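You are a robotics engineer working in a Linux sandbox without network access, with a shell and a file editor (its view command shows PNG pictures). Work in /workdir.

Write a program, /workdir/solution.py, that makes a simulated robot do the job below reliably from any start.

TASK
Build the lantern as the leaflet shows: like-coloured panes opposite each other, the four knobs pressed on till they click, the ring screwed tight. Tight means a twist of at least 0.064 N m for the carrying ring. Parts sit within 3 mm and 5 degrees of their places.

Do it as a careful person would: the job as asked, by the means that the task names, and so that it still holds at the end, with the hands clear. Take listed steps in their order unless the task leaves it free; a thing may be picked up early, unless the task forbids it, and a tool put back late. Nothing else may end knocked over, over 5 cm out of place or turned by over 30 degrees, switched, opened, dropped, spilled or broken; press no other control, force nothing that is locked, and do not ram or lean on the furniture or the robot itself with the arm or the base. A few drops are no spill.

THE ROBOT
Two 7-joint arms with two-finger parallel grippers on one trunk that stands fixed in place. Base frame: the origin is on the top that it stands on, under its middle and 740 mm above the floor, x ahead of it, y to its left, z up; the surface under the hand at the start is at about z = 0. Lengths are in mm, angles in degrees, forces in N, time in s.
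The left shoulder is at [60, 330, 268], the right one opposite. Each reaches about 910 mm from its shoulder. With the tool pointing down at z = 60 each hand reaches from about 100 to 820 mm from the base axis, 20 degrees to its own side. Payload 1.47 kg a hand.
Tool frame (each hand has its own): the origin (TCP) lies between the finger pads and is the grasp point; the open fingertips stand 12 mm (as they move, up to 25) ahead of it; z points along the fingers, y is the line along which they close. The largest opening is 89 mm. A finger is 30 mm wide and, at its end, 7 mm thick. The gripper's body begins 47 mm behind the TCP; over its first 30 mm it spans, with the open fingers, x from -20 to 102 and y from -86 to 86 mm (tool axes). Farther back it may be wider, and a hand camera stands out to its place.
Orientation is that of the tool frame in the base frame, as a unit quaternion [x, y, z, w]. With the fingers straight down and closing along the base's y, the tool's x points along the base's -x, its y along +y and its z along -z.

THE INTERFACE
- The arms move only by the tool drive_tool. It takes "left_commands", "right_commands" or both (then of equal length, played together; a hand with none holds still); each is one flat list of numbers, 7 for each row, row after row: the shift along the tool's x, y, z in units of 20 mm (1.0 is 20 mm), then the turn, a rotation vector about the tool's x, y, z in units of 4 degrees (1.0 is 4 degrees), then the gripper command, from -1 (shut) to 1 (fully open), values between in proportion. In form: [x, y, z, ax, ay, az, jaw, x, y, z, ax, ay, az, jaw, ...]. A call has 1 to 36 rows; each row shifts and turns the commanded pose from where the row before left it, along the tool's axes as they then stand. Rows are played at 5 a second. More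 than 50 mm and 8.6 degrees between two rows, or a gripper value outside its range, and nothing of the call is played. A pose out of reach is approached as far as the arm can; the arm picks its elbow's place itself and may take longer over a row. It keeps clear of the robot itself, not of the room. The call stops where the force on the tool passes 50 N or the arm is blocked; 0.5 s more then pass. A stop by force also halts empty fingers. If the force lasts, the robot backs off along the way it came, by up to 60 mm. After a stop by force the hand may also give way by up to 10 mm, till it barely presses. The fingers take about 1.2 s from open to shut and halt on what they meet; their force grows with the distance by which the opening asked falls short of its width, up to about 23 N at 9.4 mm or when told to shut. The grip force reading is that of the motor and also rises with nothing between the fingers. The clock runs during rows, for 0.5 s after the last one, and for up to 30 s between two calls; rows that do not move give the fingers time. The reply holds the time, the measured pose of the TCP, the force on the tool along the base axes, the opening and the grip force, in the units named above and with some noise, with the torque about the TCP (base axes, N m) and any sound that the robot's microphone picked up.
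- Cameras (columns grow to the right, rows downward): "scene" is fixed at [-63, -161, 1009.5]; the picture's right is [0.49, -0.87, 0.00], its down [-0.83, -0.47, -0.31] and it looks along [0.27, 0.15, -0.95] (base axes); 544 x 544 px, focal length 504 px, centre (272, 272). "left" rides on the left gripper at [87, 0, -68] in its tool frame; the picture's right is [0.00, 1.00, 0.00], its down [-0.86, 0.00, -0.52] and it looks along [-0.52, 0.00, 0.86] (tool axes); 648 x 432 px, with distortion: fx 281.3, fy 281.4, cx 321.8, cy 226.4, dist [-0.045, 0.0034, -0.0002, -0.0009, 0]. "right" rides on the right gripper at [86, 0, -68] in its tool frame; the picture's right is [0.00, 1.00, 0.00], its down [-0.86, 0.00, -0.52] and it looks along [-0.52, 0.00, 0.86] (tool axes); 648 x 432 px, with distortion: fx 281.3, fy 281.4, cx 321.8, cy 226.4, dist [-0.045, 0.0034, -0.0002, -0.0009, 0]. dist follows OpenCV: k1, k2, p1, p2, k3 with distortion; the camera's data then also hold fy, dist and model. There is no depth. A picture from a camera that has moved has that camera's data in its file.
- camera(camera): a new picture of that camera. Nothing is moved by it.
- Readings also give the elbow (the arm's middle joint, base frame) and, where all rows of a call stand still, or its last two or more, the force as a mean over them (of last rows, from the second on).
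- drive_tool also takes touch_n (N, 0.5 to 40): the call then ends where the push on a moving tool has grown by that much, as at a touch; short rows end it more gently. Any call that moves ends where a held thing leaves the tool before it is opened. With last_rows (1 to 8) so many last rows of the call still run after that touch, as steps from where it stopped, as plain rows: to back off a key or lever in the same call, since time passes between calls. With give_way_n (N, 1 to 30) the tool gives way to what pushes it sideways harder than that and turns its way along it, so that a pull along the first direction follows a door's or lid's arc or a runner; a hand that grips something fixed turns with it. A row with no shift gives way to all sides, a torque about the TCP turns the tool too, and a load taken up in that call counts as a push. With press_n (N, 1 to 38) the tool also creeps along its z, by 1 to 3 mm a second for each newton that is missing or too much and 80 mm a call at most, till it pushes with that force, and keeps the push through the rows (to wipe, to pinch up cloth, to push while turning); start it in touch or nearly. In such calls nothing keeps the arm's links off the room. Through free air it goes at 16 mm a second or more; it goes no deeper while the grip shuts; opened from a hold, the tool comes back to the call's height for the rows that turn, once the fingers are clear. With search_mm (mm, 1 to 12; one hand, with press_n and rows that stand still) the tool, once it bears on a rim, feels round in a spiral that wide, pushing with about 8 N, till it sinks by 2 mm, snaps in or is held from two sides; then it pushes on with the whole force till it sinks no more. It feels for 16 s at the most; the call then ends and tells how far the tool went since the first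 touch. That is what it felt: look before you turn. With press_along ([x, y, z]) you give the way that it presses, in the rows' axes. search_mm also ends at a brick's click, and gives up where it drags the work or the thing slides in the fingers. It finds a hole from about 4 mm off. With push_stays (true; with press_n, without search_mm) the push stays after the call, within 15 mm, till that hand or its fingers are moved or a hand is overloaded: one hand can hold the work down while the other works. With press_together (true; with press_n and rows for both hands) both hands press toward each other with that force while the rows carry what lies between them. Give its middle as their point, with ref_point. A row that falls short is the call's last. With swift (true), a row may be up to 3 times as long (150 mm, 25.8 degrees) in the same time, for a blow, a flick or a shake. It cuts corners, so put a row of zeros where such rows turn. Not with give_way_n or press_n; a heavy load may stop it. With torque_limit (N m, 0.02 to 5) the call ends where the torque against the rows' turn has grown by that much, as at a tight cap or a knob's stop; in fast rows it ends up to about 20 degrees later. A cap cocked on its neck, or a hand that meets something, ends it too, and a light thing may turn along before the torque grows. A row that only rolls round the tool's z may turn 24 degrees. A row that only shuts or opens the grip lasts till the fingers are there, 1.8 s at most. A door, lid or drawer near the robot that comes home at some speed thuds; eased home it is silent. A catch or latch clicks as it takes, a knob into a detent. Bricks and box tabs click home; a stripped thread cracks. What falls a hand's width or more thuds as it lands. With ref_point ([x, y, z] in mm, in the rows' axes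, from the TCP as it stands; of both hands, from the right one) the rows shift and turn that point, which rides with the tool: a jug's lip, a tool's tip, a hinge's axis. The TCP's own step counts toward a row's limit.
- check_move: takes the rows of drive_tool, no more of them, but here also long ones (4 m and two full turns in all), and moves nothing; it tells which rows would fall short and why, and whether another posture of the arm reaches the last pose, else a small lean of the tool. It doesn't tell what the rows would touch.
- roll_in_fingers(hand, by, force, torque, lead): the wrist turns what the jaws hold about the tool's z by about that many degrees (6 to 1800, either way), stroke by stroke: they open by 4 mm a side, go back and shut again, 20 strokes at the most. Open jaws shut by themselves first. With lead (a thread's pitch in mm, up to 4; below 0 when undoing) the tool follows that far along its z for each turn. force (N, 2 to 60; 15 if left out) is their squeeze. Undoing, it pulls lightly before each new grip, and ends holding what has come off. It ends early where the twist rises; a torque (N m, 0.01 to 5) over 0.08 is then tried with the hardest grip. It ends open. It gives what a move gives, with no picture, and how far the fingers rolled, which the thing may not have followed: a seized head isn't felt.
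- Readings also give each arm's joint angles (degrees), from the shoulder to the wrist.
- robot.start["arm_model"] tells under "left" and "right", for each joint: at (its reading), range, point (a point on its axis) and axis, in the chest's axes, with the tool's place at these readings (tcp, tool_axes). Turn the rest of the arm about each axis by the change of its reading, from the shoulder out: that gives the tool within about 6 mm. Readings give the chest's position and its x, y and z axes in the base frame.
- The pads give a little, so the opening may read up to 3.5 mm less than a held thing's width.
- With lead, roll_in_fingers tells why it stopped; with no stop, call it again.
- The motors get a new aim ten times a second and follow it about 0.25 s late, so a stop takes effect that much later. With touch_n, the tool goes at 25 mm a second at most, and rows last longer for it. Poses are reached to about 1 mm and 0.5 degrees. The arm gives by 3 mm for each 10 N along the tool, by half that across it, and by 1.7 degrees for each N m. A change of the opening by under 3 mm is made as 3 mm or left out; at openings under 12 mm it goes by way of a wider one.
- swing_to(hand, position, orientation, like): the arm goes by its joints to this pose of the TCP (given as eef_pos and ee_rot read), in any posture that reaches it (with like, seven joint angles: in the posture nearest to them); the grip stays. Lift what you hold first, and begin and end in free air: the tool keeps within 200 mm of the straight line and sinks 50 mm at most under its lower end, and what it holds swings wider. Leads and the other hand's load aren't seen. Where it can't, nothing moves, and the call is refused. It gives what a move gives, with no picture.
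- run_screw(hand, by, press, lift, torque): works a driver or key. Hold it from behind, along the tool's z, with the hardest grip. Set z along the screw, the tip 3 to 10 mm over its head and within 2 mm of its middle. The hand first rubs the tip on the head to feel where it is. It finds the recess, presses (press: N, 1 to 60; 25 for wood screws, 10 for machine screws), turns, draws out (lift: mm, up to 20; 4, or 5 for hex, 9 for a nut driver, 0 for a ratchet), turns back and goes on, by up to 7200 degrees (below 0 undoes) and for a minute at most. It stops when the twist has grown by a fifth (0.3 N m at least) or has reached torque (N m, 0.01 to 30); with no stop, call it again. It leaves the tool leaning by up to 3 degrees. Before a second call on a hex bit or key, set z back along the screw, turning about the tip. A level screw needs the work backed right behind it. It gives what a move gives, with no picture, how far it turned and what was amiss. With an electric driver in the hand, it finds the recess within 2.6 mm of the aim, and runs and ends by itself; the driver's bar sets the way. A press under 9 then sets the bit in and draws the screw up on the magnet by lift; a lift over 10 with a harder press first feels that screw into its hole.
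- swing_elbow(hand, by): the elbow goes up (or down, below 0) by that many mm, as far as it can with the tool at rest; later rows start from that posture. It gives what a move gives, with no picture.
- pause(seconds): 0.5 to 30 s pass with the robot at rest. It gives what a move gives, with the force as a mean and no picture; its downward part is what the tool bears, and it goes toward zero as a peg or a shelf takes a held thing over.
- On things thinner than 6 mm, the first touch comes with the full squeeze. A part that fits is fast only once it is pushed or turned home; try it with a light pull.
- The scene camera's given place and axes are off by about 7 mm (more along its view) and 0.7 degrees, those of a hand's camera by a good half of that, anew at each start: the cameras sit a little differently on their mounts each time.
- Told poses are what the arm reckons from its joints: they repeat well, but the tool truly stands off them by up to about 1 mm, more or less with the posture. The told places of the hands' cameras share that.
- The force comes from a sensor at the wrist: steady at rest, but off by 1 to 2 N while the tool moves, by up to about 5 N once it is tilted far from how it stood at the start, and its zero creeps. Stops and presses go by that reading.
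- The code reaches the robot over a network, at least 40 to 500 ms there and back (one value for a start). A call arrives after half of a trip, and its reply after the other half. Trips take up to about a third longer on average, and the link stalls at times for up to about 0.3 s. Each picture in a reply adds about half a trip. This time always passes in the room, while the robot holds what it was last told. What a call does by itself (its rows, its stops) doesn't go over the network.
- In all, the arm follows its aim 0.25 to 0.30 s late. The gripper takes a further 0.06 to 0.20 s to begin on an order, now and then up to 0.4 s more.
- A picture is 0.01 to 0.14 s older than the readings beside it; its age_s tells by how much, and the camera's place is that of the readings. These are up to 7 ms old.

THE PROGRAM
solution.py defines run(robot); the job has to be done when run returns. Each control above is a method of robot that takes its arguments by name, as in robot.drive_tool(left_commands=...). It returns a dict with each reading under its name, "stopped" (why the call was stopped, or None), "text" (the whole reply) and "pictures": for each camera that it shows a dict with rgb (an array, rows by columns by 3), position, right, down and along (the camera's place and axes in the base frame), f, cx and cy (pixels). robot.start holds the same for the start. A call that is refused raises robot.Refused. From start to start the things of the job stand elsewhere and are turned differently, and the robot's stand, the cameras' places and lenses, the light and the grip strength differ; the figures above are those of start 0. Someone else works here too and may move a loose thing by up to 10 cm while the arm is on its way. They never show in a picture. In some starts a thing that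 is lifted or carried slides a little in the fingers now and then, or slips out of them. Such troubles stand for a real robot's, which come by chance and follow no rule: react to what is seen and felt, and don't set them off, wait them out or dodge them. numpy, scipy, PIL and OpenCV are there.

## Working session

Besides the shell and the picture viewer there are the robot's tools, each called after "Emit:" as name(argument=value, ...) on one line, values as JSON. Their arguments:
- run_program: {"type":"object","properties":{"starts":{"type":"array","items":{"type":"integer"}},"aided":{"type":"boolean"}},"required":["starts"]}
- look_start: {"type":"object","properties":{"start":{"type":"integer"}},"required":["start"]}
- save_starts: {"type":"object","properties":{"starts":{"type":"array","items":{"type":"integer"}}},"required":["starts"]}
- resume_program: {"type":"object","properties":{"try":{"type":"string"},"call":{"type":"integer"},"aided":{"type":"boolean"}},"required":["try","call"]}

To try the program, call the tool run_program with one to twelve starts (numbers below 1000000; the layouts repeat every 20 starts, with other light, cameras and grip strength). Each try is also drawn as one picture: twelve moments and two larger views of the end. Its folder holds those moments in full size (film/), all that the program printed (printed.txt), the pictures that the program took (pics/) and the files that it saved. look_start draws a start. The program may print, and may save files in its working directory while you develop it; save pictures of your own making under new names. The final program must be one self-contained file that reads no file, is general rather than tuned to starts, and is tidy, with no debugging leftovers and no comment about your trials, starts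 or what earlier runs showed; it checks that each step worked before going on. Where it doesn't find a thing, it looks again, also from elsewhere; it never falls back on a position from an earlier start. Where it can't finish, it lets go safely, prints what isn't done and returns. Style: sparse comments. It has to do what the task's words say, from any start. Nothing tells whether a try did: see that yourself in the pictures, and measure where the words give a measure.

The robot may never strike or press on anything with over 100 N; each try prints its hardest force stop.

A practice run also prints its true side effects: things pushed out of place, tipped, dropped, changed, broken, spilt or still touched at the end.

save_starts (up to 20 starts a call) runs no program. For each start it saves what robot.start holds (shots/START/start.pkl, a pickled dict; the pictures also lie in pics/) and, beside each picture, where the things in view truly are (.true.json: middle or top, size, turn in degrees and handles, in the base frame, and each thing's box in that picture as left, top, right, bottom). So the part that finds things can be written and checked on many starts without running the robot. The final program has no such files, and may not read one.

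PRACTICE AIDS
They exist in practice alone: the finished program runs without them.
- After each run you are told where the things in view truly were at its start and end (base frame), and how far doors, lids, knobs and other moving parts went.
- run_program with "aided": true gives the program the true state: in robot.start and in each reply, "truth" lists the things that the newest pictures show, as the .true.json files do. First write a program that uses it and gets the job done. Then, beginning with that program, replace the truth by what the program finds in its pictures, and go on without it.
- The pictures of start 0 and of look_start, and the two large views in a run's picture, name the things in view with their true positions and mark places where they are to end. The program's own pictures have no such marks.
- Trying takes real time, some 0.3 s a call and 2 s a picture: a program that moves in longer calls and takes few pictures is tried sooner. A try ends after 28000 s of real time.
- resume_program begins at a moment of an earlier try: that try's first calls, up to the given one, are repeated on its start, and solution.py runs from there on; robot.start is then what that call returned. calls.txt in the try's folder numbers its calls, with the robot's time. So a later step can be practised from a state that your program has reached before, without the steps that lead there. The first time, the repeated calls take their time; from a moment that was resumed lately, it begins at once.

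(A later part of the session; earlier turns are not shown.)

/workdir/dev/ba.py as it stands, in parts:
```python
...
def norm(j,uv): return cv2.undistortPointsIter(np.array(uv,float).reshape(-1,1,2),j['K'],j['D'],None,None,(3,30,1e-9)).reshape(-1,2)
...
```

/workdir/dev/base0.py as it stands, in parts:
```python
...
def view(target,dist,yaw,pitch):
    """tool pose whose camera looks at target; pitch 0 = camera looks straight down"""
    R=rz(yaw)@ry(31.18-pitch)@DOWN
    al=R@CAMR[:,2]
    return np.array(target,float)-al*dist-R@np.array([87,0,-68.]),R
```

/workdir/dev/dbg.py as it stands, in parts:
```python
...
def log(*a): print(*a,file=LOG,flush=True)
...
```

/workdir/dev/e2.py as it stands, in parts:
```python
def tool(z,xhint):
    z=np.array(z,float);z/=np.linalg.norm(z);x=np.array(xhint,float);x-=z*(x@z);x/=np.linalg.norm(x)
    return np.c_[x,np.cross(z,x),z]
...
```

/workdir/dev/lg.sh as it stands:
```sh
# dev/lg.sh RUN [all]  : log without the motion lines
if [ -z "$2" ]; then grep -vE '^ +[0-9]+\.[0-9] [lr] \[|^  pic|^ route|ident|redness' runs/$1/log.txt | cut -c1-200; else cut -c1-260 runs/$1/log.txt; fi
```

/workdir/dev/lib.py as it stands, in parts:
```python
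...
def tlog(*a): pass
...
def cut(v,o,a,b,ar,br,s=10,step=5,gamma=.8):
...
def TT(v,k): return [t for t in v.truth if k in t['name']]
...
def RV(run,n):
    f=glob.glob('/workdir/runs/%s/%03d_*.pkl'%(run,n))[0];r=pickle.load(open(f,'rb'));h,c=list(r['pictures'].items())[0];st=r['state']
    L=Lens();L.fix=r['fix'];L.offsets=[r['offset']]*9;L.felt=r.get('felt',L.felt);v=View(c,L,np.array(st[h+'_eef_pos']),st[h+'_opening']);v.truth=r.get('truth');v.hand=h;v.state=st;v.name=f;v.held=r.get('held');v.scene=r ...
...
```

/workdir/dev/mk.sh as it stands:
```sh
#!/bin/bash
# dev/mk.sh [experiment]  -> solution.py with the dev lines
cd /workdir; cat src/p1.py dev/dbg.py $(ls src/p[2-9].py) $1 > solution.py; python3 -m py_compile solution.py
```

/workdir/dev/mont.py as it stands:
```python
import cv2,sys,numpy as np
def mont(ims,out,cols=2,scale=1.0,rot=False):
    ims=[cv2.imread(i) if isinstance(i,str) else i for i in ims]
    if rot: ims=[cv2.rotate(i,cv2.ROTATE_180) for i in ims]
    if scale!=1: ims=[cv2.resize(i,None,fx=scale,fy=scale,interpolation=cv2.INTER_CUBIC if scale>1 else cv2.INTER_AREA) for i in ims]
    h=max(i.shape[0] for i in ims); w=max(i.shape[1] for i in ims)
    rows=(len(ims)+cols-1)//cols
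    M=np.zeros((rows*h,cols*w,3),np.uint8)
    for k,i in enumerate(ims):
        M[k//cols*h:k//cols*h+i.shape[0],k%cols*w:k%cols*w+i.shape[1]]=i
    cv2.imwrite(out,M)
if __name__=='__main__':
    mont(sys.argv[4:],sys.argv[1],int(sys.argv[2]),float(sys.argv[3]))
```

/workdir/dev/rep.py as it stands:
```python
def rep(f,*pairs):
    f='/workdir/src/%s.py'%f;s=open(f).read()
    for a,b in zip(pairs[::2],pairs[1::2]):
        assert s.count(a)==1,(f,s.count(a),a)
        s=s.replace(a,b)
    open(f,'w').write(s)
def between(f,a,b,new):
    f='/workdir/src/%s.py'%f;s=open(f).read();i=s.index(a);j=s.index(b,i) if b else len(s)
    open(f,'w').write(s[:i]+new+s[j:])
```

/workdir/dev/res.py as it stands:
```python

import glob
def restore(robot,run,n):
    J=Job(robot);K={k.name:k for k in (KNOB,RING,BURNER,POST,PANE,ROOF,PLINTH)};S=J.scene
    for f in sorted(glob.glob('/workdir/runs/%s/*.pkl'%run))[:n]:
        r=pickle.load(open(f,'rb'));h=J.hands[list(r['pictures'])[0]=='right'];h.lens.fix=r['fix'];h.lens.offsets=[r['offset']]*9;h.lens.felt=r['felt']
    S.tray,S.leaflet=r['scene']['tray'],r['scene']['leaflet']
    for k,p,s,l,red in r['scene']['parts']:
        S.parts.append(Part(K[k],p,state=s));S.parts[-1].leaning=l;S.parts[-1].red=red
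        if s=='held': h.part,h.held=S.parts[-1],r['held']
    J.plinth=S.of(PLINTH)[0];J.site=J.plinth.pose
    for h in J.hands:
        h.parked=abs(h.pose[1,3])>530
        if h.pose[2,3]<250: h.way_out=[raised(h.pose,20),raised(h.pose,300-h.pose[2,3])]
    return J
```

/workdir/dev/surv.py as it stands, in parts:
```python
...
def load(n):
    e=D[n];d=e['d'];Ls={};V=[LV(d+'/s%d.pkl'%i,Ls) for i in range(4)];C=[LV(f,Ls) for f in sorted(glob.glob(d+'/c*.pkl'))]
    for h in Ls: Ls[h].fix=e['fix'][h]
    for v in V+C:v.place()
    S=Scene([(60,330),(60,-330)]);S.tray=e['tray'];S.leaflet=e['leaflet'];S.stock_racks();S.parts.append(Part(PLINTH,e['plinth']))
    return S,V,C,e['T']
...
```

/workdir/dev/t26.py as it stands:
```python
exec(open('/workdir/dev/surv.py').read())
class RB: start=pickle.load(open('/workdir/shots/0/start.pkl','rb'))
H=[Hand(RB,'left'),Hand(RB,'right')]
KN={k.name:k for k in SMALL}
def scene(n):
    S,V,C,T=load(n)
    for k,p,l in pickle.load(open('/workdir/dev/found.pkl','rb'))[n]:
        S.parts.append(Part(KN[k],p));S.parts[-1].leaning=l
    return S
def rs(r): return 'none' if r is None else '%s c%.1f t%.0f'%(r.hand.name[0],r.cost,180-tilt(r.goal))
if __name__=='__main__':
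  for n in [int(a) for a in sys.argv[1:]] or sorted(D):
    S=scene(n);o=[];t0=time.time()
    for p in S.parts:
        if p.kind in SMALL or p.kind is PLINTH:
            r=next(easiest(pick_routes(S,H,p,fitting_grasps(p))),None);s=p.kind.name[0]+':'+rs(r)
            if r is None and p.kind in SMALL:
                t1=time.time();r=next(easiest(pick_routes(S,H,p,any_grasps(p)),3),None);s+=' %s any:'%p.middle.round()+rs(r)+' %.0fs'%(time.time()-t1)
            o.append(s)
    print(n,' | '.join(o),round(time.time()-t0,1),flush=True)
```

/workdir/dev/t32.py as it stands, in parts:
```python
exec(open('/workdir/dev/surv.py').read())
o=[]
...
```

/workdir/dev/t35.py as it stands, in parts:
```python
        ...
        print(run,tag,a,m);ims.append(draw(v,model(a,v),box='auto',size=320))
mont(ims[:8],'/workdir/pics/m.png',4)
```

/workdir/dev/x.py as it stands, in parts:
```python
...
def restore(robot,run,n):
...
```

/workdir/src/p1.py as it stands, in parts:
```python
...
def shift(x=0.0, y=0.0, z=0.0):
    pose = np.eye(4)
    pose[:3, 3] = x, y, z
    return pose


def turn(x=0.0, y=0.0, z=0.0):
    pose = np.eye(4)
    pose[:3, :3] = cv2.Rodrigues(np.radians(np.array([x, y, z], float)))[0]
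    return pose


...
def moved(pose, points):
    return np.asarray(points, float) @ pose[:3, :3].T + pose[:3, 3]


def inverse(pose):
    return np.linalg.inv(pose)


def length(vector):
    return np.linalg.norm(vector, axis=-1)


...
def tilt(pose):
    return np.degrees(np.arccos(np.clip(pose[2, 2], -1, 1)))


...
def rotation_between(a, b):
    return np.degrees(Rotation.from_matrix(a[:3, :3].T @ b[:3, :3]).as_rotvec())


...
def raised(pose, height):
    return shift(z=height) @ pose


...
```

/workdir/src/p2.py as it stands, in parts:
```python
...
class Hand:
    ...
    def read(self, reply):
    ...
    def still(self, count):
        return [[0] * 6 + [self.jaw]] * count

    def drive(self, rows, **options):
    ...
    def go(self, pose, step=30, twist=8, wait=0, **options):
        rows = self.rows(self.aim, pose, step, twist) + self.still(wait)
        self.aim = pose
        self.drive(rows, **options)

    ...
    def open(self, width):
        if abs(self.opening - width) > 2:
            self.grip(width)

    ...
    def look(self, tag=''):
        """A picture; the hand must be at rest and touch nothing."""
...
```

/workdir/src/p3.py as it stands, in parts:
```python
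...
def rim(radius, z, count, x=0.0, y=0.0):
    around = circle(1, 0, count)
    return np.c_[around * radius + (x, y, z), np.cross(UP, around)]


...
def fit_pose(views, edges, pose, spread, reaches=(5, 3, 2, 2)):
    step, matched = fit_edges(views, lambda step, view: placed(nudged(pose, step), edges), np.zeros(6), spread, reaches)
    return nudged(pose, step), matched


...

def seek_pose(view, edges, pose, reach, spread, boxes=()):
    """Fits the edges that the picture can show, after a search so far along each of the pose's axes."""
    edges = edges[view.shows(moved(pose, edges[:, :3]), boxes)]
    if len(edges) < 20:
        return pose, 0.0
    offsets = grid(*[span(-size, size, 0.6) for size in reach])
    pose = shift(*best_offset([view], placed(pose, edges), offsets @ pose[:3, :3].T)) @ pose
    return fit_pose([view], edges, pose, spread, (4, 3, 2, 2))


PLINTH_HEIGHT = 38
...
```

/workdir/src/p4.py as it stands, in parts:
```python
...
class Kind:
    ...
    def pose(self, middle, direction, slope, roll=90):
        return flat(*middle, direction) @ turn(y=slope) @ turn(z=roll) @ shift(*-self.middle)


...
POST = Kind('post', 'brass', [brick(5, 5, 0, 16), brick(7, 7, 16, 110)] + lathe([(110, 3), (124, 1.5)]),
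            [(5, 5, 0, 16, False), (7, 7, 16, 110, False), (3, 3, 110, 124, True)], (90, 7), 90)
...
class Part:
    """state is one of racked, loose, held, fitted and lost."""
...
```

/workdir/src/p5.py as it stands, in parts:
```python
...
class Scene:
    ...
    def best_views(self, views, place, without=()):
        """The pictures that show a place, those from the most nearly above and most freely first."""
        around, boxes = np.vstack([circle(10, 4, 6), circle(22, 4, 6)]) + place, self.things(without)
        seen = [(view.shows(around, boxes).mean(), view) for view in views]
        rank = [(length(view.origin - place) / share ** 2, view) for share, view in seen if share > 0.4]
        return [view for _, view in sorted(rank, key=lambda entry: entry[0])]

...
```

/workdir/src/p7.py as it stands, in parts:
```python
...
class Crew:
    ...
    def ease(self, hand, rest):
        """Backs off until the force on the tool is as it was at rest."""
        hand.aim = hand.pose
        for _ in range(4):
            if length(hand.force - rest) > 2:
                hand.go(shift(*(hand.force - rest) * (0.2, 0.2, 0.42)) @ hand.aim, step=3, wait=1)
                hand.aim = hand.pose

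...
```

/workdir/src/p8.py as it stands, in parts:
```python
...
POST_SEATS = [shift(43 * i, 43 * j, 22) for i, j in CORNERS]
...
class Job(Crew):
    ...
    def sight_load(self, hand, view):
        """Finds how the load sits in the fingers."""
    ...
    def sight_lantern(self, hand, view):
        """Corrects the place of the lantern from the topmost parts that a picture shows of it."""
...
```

```bash
cd /workdir; python3 - <<'E'
exec(open('dev/rep.py').read())
rep('p3','''def seek_pose(view, edges, pose, reach, spread, boxes=()):''','''def seek_pose(view, edges, pose, reach, spread, boxes=(), reaches=(4, 3, 2, 2)):''',
'''    return fit_pose([view], edges, pose, spread, (4, 3, 2, 2))

''','''    return fit_pose([view], edges, pose, spread, reaches)


def seek_bowl(view, pose, reach, leans):
    """Fits the burner's rim and as much of its floor as shows through the rim, from several starting leans."""
    floor, fits = rim(14.85, 17, 70), []
    for x, y in leans:
        start = pose @ shift(z=28) @ turn(x, y) @ shift(z=-28)
        eye = moved(inverse(start), view.origin)
        crossing = floor[:, :2] + (eye[:2] - floor[:, :2]) * 15 / (eye[2] - 17)
        edges = np.vstack([rim(20.85, 32, 30), rim(19.35, 32, 30), floor[length(crossing) < 18]])
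        fits.append(seek_pose(view, edges, start, reach, [2, 2, 2, 4, 4, 0.01], reaches=(3, 2, 1.5, 1.5)))
    return max(fits, key=lambda fit: fit[1])

''')
E
cat > dev/t36.py <<'E'
import sys;sys.path.insert(0,'/workdir/dev')
from lib import *
import glob
L=[(f.split('/')[-2],int(f.split('/')[-1][:3]),f.split('/')[-1][4:-4]) for f in sorted(glob.glob('/workdir/runs/01[34]*/*_burner.pkl'))]
ims=[]
for run,n,tag in L:
    v=RV(run,n);t=TT(v,'burner')
    if not t: continue
    t=t[0];t0=time.time()
    if tag=='held_burner': h0=v.held
    if tag in('held_burner','over_burner'):
        P=v.tool@h0
        if moved(inverse(P),v.origin)[2]<60: continue
        p,m=seek_bowl(v,P,(3,3,4),[(0,0),(9,0),(-9,0),(0,9),(0,-9)])
    elif tag=='done_burner':
        P=[x for x in v.scene['parts'] if x[0]=='burner'][0][1]
        p,m=seek_bowl(v,P,(4,4,0),[(0,0)])
    else: continue
    print(run,n,tag,'d',moved(p,(0,0,16))-t['centre'],'tilt %.1f true %d'%(tilt(p),t['tilt']),'m %.2f'%m,'%.1fs'%(time.time()-t0))
E
python3 dev/t36.py
```

```text
Traceback (most recent call last):
  File "/workdir/dev/t36.py", line 12, in <module>
    P=v.tool@h0
      ~~~~~~^~~
ValueError: matmul: Input operand 1 does not have enough dimensions (has 0, gufunc core with signature (n?,k),(k,m?)->(n?,m?) requires 1)
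```

```bash
cd /workdir; sed -i "s/    if not t: continue/    if not t or v.scene is None: continue/" dev/t36.py; python3 dev/t36.py
```

```text
014_start42 28 held_burner d [-0.17  0.28 -0.45] tilt 0.3 true 0 m 0.82 0.3s
014_start42 29 over_burner d [-0.21  0.6  -0.76] tilt 6.1 true 6 m 0.82 0.3s
014_start42 30 done_burner d [-0.13 -0.25 -0.18] tilt 0.1 true 0 m 0.69 0.0s
014_start47 75 held_burner d [-1.41  0.55  0.33] tilt 76.3 true 76 m 0.82 0.3s
014_start47 76 over_burner d [-0.84 -0.12 -1.22] tilt 1.3 true 1 m 0.72 0.3s
014_start47 77 done_burner d [-0.85  0.55 -0.25] tilt 0.5 true 0 m 0.68 0.0s
014_start49 28 held_burner d [ 0.43 -0.36 -0.98] tilt 0.4 true 0 m 0.72 0.3s
014_start49 29 over_burner d [ 0.96  0.49 -0.77] tilt 14.6 true 15 m 0.81 0.3s
014_start49 30 over_burner d [ 0.46  1.05 -1.17] tilt 18.9 true 21 m 0.56 0.3s
014_start49 31 over_burner d [ 1.07  0.37 -1.35] tilt 22.7 true 23 m 0.72 0.3s
014_start49 32 over_burner d [ 1.24  0.66 -0.89] tilt 22.0 true 24 m 0.62 0.3s
014_start49 33 over_burner d [3.46 0.66 1.43] tilt 22.9 true 25 m 0.43 0.2s
014_start51 34 held_burner d [-0.23  0.68 -0.75] tilt 0.3 true 0 m 0.78 0.3s
014_start51 35 over_burner d [-0.14  1.04 -1.53] tilt 1.2 true 2 m 0.75 0.3s
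014_start51 36 done_burner d [ 0.05  0.62 -0.32] tilt 0.1 true 0 m 0.78 0.0s
014_start54 28 held_burner d [-0.46  0.02 -1.37] tilt 0.2 true 0 m 0.52 0.3s
014_start54 29 over_burner d [-1.31 -0.12 -1.42] tilt 0.5 true 0 m 0.64 0.3s
014_start54 30 over_burner d [-0.99  0.17 -0.56] tilt 10.2 true 10 m 0.55 0.3s
014_start54 31 over_burner d [-1.28  0.64 -0.4 ] tilt 16.0 true 15 m 0.70 0.3s
014_start54 32 over_burner d [-1.55  0.82 -0.63] tilt 17.1 true 16 m 0.59 0.2s
014_start54 33 over_burner d [-0.79  0.14 -0.27] tilt 17.1 true 17 m 0.65 0.2s
```

```bash
cd /workdir; cat dev/surv.py; time python3 dev/t26.py 2>&1 | cut -c1-330
```

```text
exec(open('/workdir/dev/lib.py').read())
D=pickle.load(open('/workdir/dev/surv.pkl','rb'))
def load(n):
    e=D[n];d=e['d'];Ls={};V=[LV(d+'/s%d.pkl'%i,Ls) for i in range(4)];C=[LV(f,Ls) for f in sorted(glob.glob(d+'/c*.pkl'))]
    for h in Ls: Ls[h].fix=e['fix'][h]
    for v in V+C:v.place()
    S=Scene([(60,330),(60,-330)]);S.tray=e['tray'];S.leaflet=e['leaflet'];S.stock_racks();S.parts.append(Part(PLINTH,e['plinth']))
    return S,V,C,e['T']
def show(P,pose,size=220):
    v=P.view;Z=3;n=P.values.shape[0]
    im=cv2.warpAffine(v.rgb[:,:,::-1].copy(),np.c_[np.eye(2)/Z,P.corner],(n,n),flags=cv2.INTER_CUBIC|cv2.WARP_INVERSE_MAP)
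    m=cv2.cvtColor(((P.values+1)*127).astype(np.uint8),cv2.COLOR_GRAY2BGR);c=cv2.findContours(P.outline(pose),cv2.RETR_LIST,cv2.CHAIN_APPROX_NONE)[0]
    o=[]
    for i in(im,m):
        if i is m: cv2.drawContours(i,c,-1,(255,0,255),1)
        k=n//6;o.append(cv2.resize(i[k:-k,k:-k],(size,size),interpolation=cv2.INTER_AREA))
    return np.vstack(o)
20 p:r c0.3 t1 | b:none [429. 268.  18.] any:l c7.8 t14 1s | r:l c0.6 t0 | k:none [ 237. -131.   20.] any:l c9.5 t0 2s | k:none [ 345. -283.    8.] any:l c7.8 t0 0s | k:none [ 408. -234.   13.] any:r c7.0 t14 1s | k:none [ 142. -276.   10.] any:l c28.2 t31 5s 10.4
21 p:r c0.5 t1 | b:r c1.0 t0 | r:none [339. 304.  18.] any:l c6.4 t0 1s | k:none [ 286. -110.   20.] any:l c9.4 t0 1s | k:none [250. -13.  20.] any:l c0.7 t0 0s | k:none [304.  14.  20.] any:r c3.7 t0 0s | k:none [ 298. -226.    8.] any:l c14.0 t0 2s 6.1
22 p:r c0.7 t0 | b:r c0.7 t0 | r:none [408. 129.  15.] any:r c0.8 t0 0s | k:none [ 222. -234.   20.] any:l c9.6 t0 2s | k:none [251. -85.  20.] any:l c0.3 t0 0s | k:none [ 267. -325.    8.] any:l c7.2 t0 0s | k:l c1.4 t0 4.3
23 p:l c0.5 t8 | b:r c1.0 t0 | r:l c1.6 t0 | k:none [ 304. -237.   20.] any:l c6.3 t0 1s | k:none [193. 146.   8.] any:none 3s | k:none [ 405. -251.   20.] any:none 4s | k:none [187. 115.   8.] any:r c4.1 t0 0s 10.1
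24 p:r c0.4 t1 | b:r c0.6 t0 | k:l c1.5 t0 | r:none [452. 266.  14.] any:none 6s | k:l c2.1 t0 | k:none [200.   4.   8.] any:l c14.2 t0 2s | k:none [ 457. -239.   20.] any:r c10.7 t0 1s 12.0
25 p:r c0.2 t0 | b:none [422. 190.  18.] any:l c9.2 t14 2s | r:none [283. 118.  18.] any:r c0.6 t0 0s | k:none [183. -99.  20.] any:l c6.1 t0 1s | k:none [ 248. -142.   20.] any:l c5.9 t0 1s | k:r c0.6 t0 | k:none [ 265. -356.   20.] any:r c20.8 t0 2s 7.4
26 p:r c0.3 t0 | b:r c0.7 t0 | r:none [467. 293.   6.] any:none 10s | k:l c1.0 t0 | k:none [283. -19.  20.] any:r c0.8 t0 0s | k:none [ 307. -106.   20.] any:l c13.3 t14 5s | k:none [ 302. -175.   20.] any:l c12.2 t0 4s 20.5
27 p:r c0.2 t0 | b:none [488. 230.  18.] any:l c4.4 t0 1s | r:none [400. 187.  18.] any:l c2.4 t0 0s | k:none [ 267. -127.   20.] any:l c5.9 t0 0s | k:none [ 191. -185.    8.] any:l c7.7 t0 1s | k:none [ 475. -225.    8.] any:r c5.2 t0 1s | k:none [ 402. -262.   22.] any:none 5s 8.5
28 p:l c0.6 t0 | b:none [419.  44.  18.] any:l c0.3 t0 1s | r:none [403. -75.  13.] any:l c0.6 t0 0s | k:none [ 201. -292.   20.] any:l c11.7 t14 2s | k:none [ 183. -236.   20.] any:r c9.1 t0 0s | k:l c0.8 t0 | k:none [ 361. -401.   20.] any:r c12.7 t0 1s 6.1
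29 p:r c0.2 t1 | b:r c0.7 t0 | r:l c1.5 t0 | k:none [218. 135.  20.] any:r c2.1 t0 0s | k:r c1.9 t0 | k:none [ 257. -110.   20.] any:l c10.9 t0 3s | k:none [ 154. -239.   10.] any:r c18.0 t14 2s 8.5
30 p:r c0.5 t8 | b:r c0.9 t0 | r:l c0.8 t0 | k:r c1.8 t0 | k:none [278. -98.  20.] any:l c7.4 t14 1s | k:none [ 270. -130.   20.] any:l c12.6 t0 8s | k:none [ 191. -122.    8.] any:l c10.1 t0 1s 12.9
31 p:r c0.2 t0 | b:r c0.9 t0 | r:none [404. -25.  18.] any:r c10.2 t0 3s | k:none [ 196. -233.    8.] any:r c14.2 t0 1s | k:none [ 440. -284.    8.] any:r c4.6 t0 1s | k:none [ 308. -275.    8.] any:l c7.8 t0 1s | k:l c1.4 t0 7.4
32 p:l c0.2 t0 | b:r c0.8 t0 | r:none [ 457. -133.   14.] any:r c8.4 t31 2s | k:r c1.0 t0 | k:none [ 379. -259.   20.] any:l c12.3 t0 3s | k:none [ 441. -258.   20.] any:r c2.3 t0 1s | k:none [ 191. -257.   13.] any:l c5.1 t14 1s 8.3
34 p:r c0.2 t1 | b:l c0.3 t0 | r:l c1.4 t0 | k:none [ 210. -337.   20.] any:r c13.8 t14 2s | k:none [ 270. -117.   20.] any:r c4.0 t0 1s | k:none [ 143. -241.   10.] any:none 6s | k:r c1.5 t0 11.2
35 p:r c0.2 t0 | b:none [435. -80.  18.] any:r c0.4 t0 1s | r:none [ 411. -148.   14.] any:l c5.0 t28 1s | k:none [ 202. -264.   20.] any:l c13.0 t14 2s | k:r c1.1 t0 | k:none [ 175. -352.   22.] any:r c13.5 t28 2s | k:none [ 169. -154.   22.] any:l c1.1 t0 0s 6.3
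36 p:l c5.2 t8 | b:r c1.0 t0 | r:r c1.5 t0 | k:none [ 225. -298.    8.] any:r c15.0 t0 1s | k:none [ 163. -240.    8.] any:r c16.8 t14 2s | k:none [163.  40.   8.] any:r c14.5 t0 2s | k:none [168. -51.   8.] any:l c6.3 t0 1s 7.1
38 p:l c0.4 t0 | b:none [ 477. -171.   18.] any:r c10.5 t14 1s | r:none [456. 221.  14.] any:l c8.7 t31 2s | k:l c0.7 t0 | k:l c2.9 t0 | k:none [182. -74.   8.] any:l c4.3 t0 0s | k:none [ 182. -107.    8.] any:l c9.0 t0 1s 6.1
39 p:r c0.5 t0 | b:none [478. 170.  18.] any:l c0.7 t0 0s | r:none [463. -99.  14.] any:r c5.1 t28 1s | k:r c0.5 t0 | k:r c1.2 t0 | k:none [ 212. -244.   20.] any:r c9.6 t0 0s | k:none [ 437. -254.   20.] any:r c1.7 t0 0s 3.8
real	2m47.534s
user	2m44.963s
sys	0m1.073s
```

```bash
cd /workdir; cat > dev/t37.py <<'E'
exec(open('/workdir/dev/surv.py').read())
ims=[]
for n,pl in ((23,(193,146,8)),(23,(405,-251,20)),(27,(408,-265,20)),(24,(452,266,14)),(26,(467,293,6)),(34,(143,-241,10)),(20,(142,-276,10)),(25,(265,-356,20))):
    S,V,C,T=load(n);pl=np.array(pl,float);v=S.best_views(V+C,pl)[0]
    im=cut(v,(0,0,pl[2]),(0,-1,0),(1,0,0),(int(-pl[1]-70),int(-pl[1]+70)),(int(pl[0]-70),int(pl[0]+70)),s=2.3,step=20);ims.append(im)
mont(ims,'/workdir/pics/m.png',4)
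E
python3 dev/t37.py
```

```text
(no output)
```

View /workdir/pics/m.png

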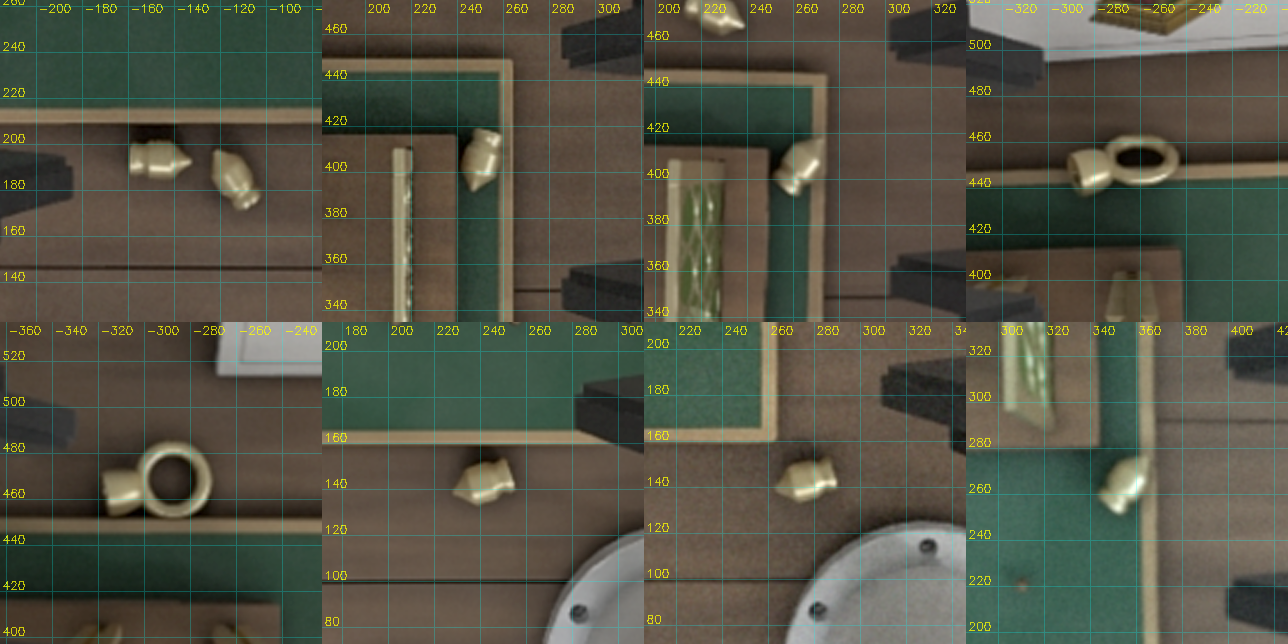

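```bash
cd /workdir; cat dev/t25.py; python3 - <<'E'
import re,glob,pickle,numpy as np
rows=[]
for d in sorted(glob.glob('/workdir/runs/01[3-6]*')):
    T=None
    for l in open(d+'/log.txt'):
        m=re.match(r'  pic (\S+)',l)
        if m:
            t=pickle.load(open(d+'/'+m[1]+'.pkl','rb')).get('truth') or []
            T=(T or [])[-150:]+t
        m=re.match(r'  ident (\w+) \[(.*?)\].*fill (\S+) con (\S+)',l)
        if m and T:
            p=np.array(m[2].split(),float);k={'ring':'carrying'}.get(m[1],m[1])
            dist=min([np.linalg.norm(p-t['centre']) for t in T if k in t['name']]+[999]);any_=min([np.linalg.norm(p-t['centre']) for t in T if any(x in t['name'] for x in('knob','carrying','burner'))]+[999])
            rows.append((m[1],'T' if dist<8 else 'o' if any_<30 else 'F',float(m[3]),float(m[4])))
for k in('knob','ring','burner'):
    for c in 'ToF':
        r=sorted((f,c_) for kk,cc,f,c_ in rows if kk==k and cc==c)
        print(k,c,len(r),r[:8] if c=='T' else r[-8:])
E
```

```text
exec(open('/workdir/dev/surv.py').read())
NAME={'knob':'knob','ring':'carrying','burner':'burner'};VERB[0]=len(sys.argv)>1
FF={}
for n in [int(a) for a in sys.argv[1:]] or sorted(D):
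    S,V,C,T=load(n);t0=time.time();F=S.find_small(V+C);o=[];FF[n]=[(p.kind.name,p.pose,p.leaning) for p in F]
    for p in F:
        t=min([t for t in T if NAME[p.kind.name] in t['name']],key=lambda t:length(p.middle-t['centre']));dd=length(p.middle-t['centre'])
        o.append('%s%s %.1f t%+.0f d%+.0f'%(p.kind.name[0],'L'*p.leaning,dd,tilt(p.pose)-t['tilt'],(heading(p.pose[:3,2])-t['yaw']+90+180)%360-180)+(' FALSE%s'%p.middle.round() if dd>8 else ''))
    print(n,' | '.join(o),[t['centre'] for t in T if any(k in t['name'] for k in NAME.values()) and min(length(p.middle-t['centre']) for p in F)>8],round(time.time()-t0,1))
if len(sys.argv)==1: pickle.dump(FF,open('dev/found.pkl','wb'))
knob T 41 [(0.83, 1.4), (0.85, 1.29), (0.85, 1.49), (0.86, 1.31), (0.88, 1.4), (0.88, 1.72), (0.9, 1.21), (0.9, 1.32)]
knob o 9 [(0.77, 1.13), (0.78, 1.0), (0.82, 1.2), (0.83, 1.12), (0.87, 1.14), (0.89, 1.14), (0.97, 1.1), (0.97, 1.17)]
knob F 5 [(0.46, 0.3), (0.47, 0.33), (0.55, 0.39), (0.57, 0.38), (0.64, 0.42)]
ring T 12 [(0.84, 1.38), (0.84, 1.38), (0.93, 1.41), (0.93, 1.59), (0.93, 1.6), (0.94, 1.32), (0.96, 1.61), (0.97, 1.47)]
ring o 20 [(0.6, 1.04), (0.63, 1.12), (0.63, 1.17), (0.69, 1.38), (0.7, 1.03), (0.74, 1.43), (0.82, 1.36), (0.83, 0.94)]
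ring F 6 [(0.57, 0.45), (0.63, 0.48), (0.66, 0.38), (0.67, 0.42), (0.78, 1.21), (0.9, 1.36)]
burner T 38 [(0.37, 1.3), (0.37, 1.3), (0.37, 1.3), (0.37, 1.3), (0.47, 1.39), (0.53, 1.46), (0.55, 1.4), (0.55, 1.41)]
burner o 3 [(0.58, 1.11), (0.69, 1.14), (0.69, 1.14)]
burner F 0 []
```

```bash
cd /workdir; awk '$2>233 && $2<238' runs/014_start42/calls.txt | tr '\n' ';'; cat > dev/e10.py <<'E'
def run(robot):
    J=restore(robot,'014_start42',33)
    hand=J.hands[1];hand.jaw=-1.0;part=hand.part
    view=hand.look('over');J.sight_lantern(hand,view)
    seat=J.plinth.pose@POST_SEATS[0]
    cur=view.tool@hand.held
    goal=shift(*(seat-cur)[:3,3])@view.tool
    for name,opt in (('search',dict(search_mm=4)),('give',dict(give_way_n=1.5)),('plain',{})):
        for off in ((1.5,0),(0,1.8),(3.5,0),(-2.5,2.5)):
            if name!='search' and max(map(abs,off))>2: off=(off[0]*2/max(map(abs,off)),off[1]*2/max(map(abs,off)))
            s=shift(*off)@goal
            log('TRY',name,off)
            hand.go(raised(s,21),step=5,wait=1)
            hand.go(raised(s,-4),step=2.5,touch_n=5)
            log(' short',hand.pose[2,3]-goal[2,3])
            rest=hand.force
            hand.drive(hand.still(10 if name!='search' else 3),press_n=10,**opt)
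            log(' short',(hand.pose-goal)[:3,3],rotation_between(goal,hand.pose))
            J.ease(hand,rest)
            hand.go(raised(hand.pose,30-(hand.pose[2,3]-goal[2,3])),step=4,wait=1)
            v=hand.look('after');J.sight_load(hand,v);tlog(v,Part(POST,v.tool@hand.held,state='held'));log([(t['centre'],t['yaw']) for t in v.truth if 'plinth' in t['name']])
            goal=seat@inverse(shift(*(inverse(goal@hand.held)@seat)[:3,3]*0)@hand.held) if 0 else goal
E
cat dev/res.py dev/e10.py > dev/x.py; bash dev/mk.sh dev/x.py
```

```text
145 234.0 s check_move;146 235.4 s drive_tool;147 235.6 s camera;148 236.7 s drive_tool;
```

Emit:
resume_program(try="014_start42", call=147, aided=true)

```text
start 42: the program ran to its end; ended at 443 s after 99 calls; force stops 0; side effects: ln post3 is still touched; picture: runs/017_start42/film.png
truly, at the start (base frame, mm): lantern plinth middle [189.0, 138.0, 34.0], turned -116.0 degrees; copper oil burner middle [350.0, 30.0, 28.0], turned -147.0 degrees; grooved post middle [347.0, 369.0, 78.0], turned -89.0 degrees; red jali pane middle [323.0, -114.0, 63.0], turned 1.0 degrees; grooved post middle [347.0, 319.0, 78.0], turned -89.0 degrees; green jali pane middle [324.0, -214.0, 63.0], turned 1.0 degrees; grooved post middle [348.0, 269.0, 78.0], turned -89.0 degrees; red jali pane middle [323.0, -164.0, 63.0], turned 1.0 degrees; grooved post middle [348.0, 219.0, 78.0], turned -89.0 degrees; green jali pane middle [324.0, -264.0, 63.0], turned 1.0 degrees; domed lantern roof middle [227.0, 298.0, 53.0], turned -89.0 degrees; acorn knob middle [223.0, -235.0, 20.0], turned -145.0 degrees; acorn knob middle [251.0, -87.0, 20.0], turned -116.0 degrees; acorn knob middle [169.0, -44.0, 20.0],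 turned 179.0 degrees; acorn knob middle [267.0, -327.0, 8.0], turned -103.0 degrees; carrying ring middle [408.0, 128.0, 13.0], turned -121.0 degrees
truly, at the end (base frame, mm): lantern plinth middle [250.0, 118.0, 34.0], turned -89.0 degrees; copper oil burner middle [250.0, 117.0, 66.0], turned -134.0 degrees; grooved post middle [347.0, 369.0, 78.0], turned -89.0 degrees; red jali pane middle [323.0, -113.0, 62.0], turned 1.0 degrees; grooved post middle [347.0, 319.0, 78.0], turned -89.0 degrees; green jali pane middle [324.0, -213.0, 62.0], turned 1.0 degrees; grooved post middle [348.0, 269.0, 78.0], turned -89.0 degrees; red jali pane middle [323.0, -163.0, 62.0], turned 1.0 degrees; grooved post middle [290.0, 163.0, 133.0], turned -89.0 degrees; domed lantern roof middle [227.0, 298.0, 53.0], turned -89.0 degrees; acorn knob middle [223.0, -235.0, 20.0], turned -145.0 degrees; acorn knob middle [251.0, -87.0, 20.0], turned -116.0 degrees; acorn knob middle [169.0, -43.0, 20.0], turned 179.0 degrees; acorn knob middle [267.0, -327.0, 8.0], turned -103.0 degrees; carrying ring middle [408.0, 128.0, 13.0], turned -121.0 degrees; lantern set board middle [281.0, 48.0, 16.0], turned -89.0 degrees
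```

```bash
cd /workdir; bash dev/lg.sh 017_start42 1 | grep -vE "  pic|load post" | cut -c1-260 | awk '/TRY|short|press_n|held|^\[|touch$/' | cut -c1-250
```

```text
TRY search (1.5, 0)
  239.8 r [293.9 161.1 147.1] e [-0.3  0.6 18.8] F [-0.2  0.1 -1.6] Tz -0.01 op 13.9 {'touch_n': 5} stopped in row 4 (right hand): touch
 short 14.84035653890723
  257.9 r [292.9 161.8 132.1] e [ -1.    0.7 -15. ] F [ 4.2 -0.2  6.7] Tz -0.02 op 13.9 {'press_n': 10, 'search_mm': 4} the right tool went since the first touch: [-1.2, 0.0, -1.8]
 short [ 0.2  1.3 -0.2] [-0.8  0.6 -0.7]
  held post at [290.8 162.2 127.9] tilt 0 dir -72 TRUE d [-0.2 -1.8  1.9] tilt 2 yaw -88.0
[([252.0, 121.0, 34.0], -89.0)]
TRY search (0, 1.8)
  269.6 r [293.5 162.4 131.9] e [0.8 0.1 3.6] F [1.1 0.5 0.2] Tz 0.01 op 13.9 {'touch_n': 5} stopped in row 10 (right hand): touch
 short -0.3596434610927588
  286.9 r [294.3 162.6 129.6] e [ 0.8  0.2 -2.3] F [ 6.1 -1.5  5.6] Tz -0.04 op 13.9 {'press_n': 10, 'search_mm': 4} the right tool went since the first touch: [0.9, 0.3, -2.3]
 short [ 1.6  2.1 -2.7] [-0.8 -0.2 -1. ]
  held post at [293.2 162.  129. ] tilt 0 dir 5 TRUE d [ 0.2 -1.   1. ] tilt 1 yaw -89.0
[([253.0, 120.0, 34.0], -89.0)]
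TRY search (3.5, 0)
 short -2.459643461092753
  315.7 r [293.8 161.  127.7] e [-2.4  0.5 -0.6] F [-4.4  0.3  6.2] Tz -0.05 op 13.9 {'press_n': 10, 'search_mm': 4} the right tool went since the first touch: [-2.1, 0.2, -2.2]
 short [ 1.1  0.5 -4.6] [ 0.5  0.4 -1. ]
  held post at [294.6 159.4 132.1] tilt 0 dir 119 TRUE d [ 0.6 -1.6  2.1] tilt 1 yaw -89.0
[([250.0, 117.0, 34.0], -89.0)]
TRY search (-2.5, 2.5)
  326.5 r [289.9 162.8 143.4] e [-0.3 -0.2 15.1] F [-0.1 -0.2  0.3] Tz 0.0 op 13.9 {'touch_n': 5} stopped in row 7 (right hand): touch
 short 11.140356538907241
  336.0 r [282.8 169.2 142.2] e [-7.1  6.4 -1.2] F [-1.8 -0.7  6.5] Tz 0.0 op 13.9 {'press_n': 10, 'search_mm': 4} the right tool went since the first touch: [-7.1, 6.2, -1.2]
 short [-9.9  8.7  9.9] [ 0.   0.3 -0.1]
  held post at [283.4 167.5 131.8] tilt 0 dir -60 TRUE d [ 0.4 -0.5  1.8] tilt 1 yaw -89.0
[([250.0, 117.0, 34.0], -89.0)]
TRY give (1.5, 0)
 short -4.859643461092759
  347.7 r [292.6 162.  126. ] e [-1.6  1.5 -2.3] F [-2.6 -2.2 10.6] Tz -0.01 op 13.9 {'press_n': 10, 'give_way_n': 1.5}
 short [-0.1  1.5 -6.3] [-0.3  0.2 -0.2]
  held post at [293.  159.8 135.6] tilt 0 dir 83 TRUE d [-0.  -1.2  2.6] tilt 1 yaw -89.0
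[([250.0, 117.0, 34.0], -89.0)]
TRY give (0, 1.8)
  358.9 r [292.7 162.3 142.1] e [ 0.   0.  13.8] F [ 0.3  0.3 -0.1] Tz 0.0 op 13.9 {'touch_n': 5} stopped in row 8 (right hand): touch
 short 9.84035653890723
  361.6 r [293.  164.1 142. ] e [ 0.3  1.8 -0.1] F [-0.7 -0.4  8. ] Tz 0.01 op 13.9 {'press_n': 10, 'give_way_n': 1.5}
 short [0.3 3.6 9.7] [ 0.1 -0.1  0.3]
  held post at [292.2 160.9 133.4] tilt 1 dir 45 TRUE d [ 0.2 -1.1  2.4] tilt 1 yaw -89.0
[([250.0, 117.0, 34.0], -89.0)]
TRY give (2.0, 0.0)
  370.0 r [294.7 161.3 141.9] e [ 0.   0.8 13.6] F [ 0.2  0.2 -0.3] Tz 0.0 op 13.9 {'touch_n': 5} stopped in row 7 (right hand): touch
 short 9.640356538907241
  372.7 r [294.8 162.6 141.8] e [ 0.1  1.3 -0.1] F [-1.3 -0.7  9.5] Tz 0.0 op 13.9 {'press_n': 10, 'give_way_n': 1.5}
 short [2.1 2.1 9.5] [0.1 0.2 0.1]
  held post at [293.6 160.3 135.5] tilt 1 dir 47 TRUE d [-0.4 -0.7  2.5] tilt 1 yaw -89.0
[([250.0, 117.0, 34.0], -89.0)]
TRY give (-2.0, 2.0)
  381.4 r [290.9 162.9 141.7] e [ 0.2  0.4 13.4] F [ 0.1  0.4 -0.1] Tz 0.0 op 13.9 {'touch_n': 5} stopped in row 8 (right hand): touch
 short 9.440356538907224
  384.1 r [290.8 164.3 141.6] e [-0.1  1.4 -0.1] F [-0.6 -0.1  9.1] Tz 0.0 op 13.9 {'press_n': 10, 'give_way_n': 1.5}
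 short [-1.9  3.8  9.3] [-0.1  0.1  0. ]
  held post at [289.9 162.1 134.3] tilt 0 dir -13 TRUE d [-0.1 -0.9  1.3] tilt 0 yaw -89.0
[([250.0, 117.0, 34.0], -89.0)]
TRY plain (1.5, 0)
  394.9 r [294.7 161.4 141.6] e [ 0.5  0.9 13.3] F [ 0.2  0.4 -0.1] Tz 0.0 op 13.9 {'touch_n': 5} stopped in row 7 (right hand): touch
 short 9.34035653890723
  397.6 r [294.9 163.  141.4] e [ 0.2  1.6 -0.2] F [-1. -1. 10.] Tz 0.0 op 13.9 {'press_n': 10}
 short [2.2 2.5 9.1] [-0.4  0.   0. ]
  held post at [293.8 160.8 132.9] tilt 0 dir -1 TRUE d [-0.2 -0.2  0.9] tilt 1 yaw -89.0
[([250.0, 117.0, 34.0], -89.0)]
TRY plain (0, 1.8)
 short -3.65964346109277
  410.3 r [292.9 162.9 125.4] e [ 0.2  0.6 -2.9] F [-2.9 -3.9  9.9] Tz 0.05 op 13.9 {'press_n': 10}
 short [ 0.2  2.4 -6.9] [-0.1  0.1  0.3]
  held post at [293.  161.6 134.7] tilt 0 dir -131 TRUE d [-0.  -0.4  0.7] tilt 0 yaw -89.0
[([250.0, 118.0, 34.0], -89.0)]
TRY plain (2.0, 0.0)
 short -4.65964346109277
  422.7 r [293.5 161.4 125.4] e [-1.2  0.9 -2.9] F [-3.8 -3.3  9.4] Tz 0.0 op 13.9 {'press_n': 10}
 short [ 0.8  0.9 -6.9] [ 0.3 -0.2 -0.1]
  held post at [294.4 160.3 134.9] tilt 0 dir 21 TRUE d [ 0.4 -0.7  1.9] tilt 1 yaw -89.0
[([250.0, 118.0, 34.0], -89.0)]
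TRY plain (-2.0, 2.0)
  434.2 r [290.4 163.  141.2] e [-0.3  0.5 12.9] F [ 0.   0.  -0.2] Tz 0.01 op 13.9 {'touch_n': 5} stopped in row 8 (right hand): touch
 short 8.940356538907224
  436.9 r [290.4 164.3 140.8] e [ 0.   1.3 -0.4] F [-0.8 -1.3  8.7] Tz 0.0 op 13.9 {'press_n': 10}
 short [-2.3  3.8  8.5] [-0.   0.  -0.1]
  held post at [290.4 162.4 133.8] tilt 0 dir -69 TRUE d [ 0.4 -0.6  0.8] tilt 1 yaw -89.0
[([250.0, 118.0, 34.0], -89.0)]
```

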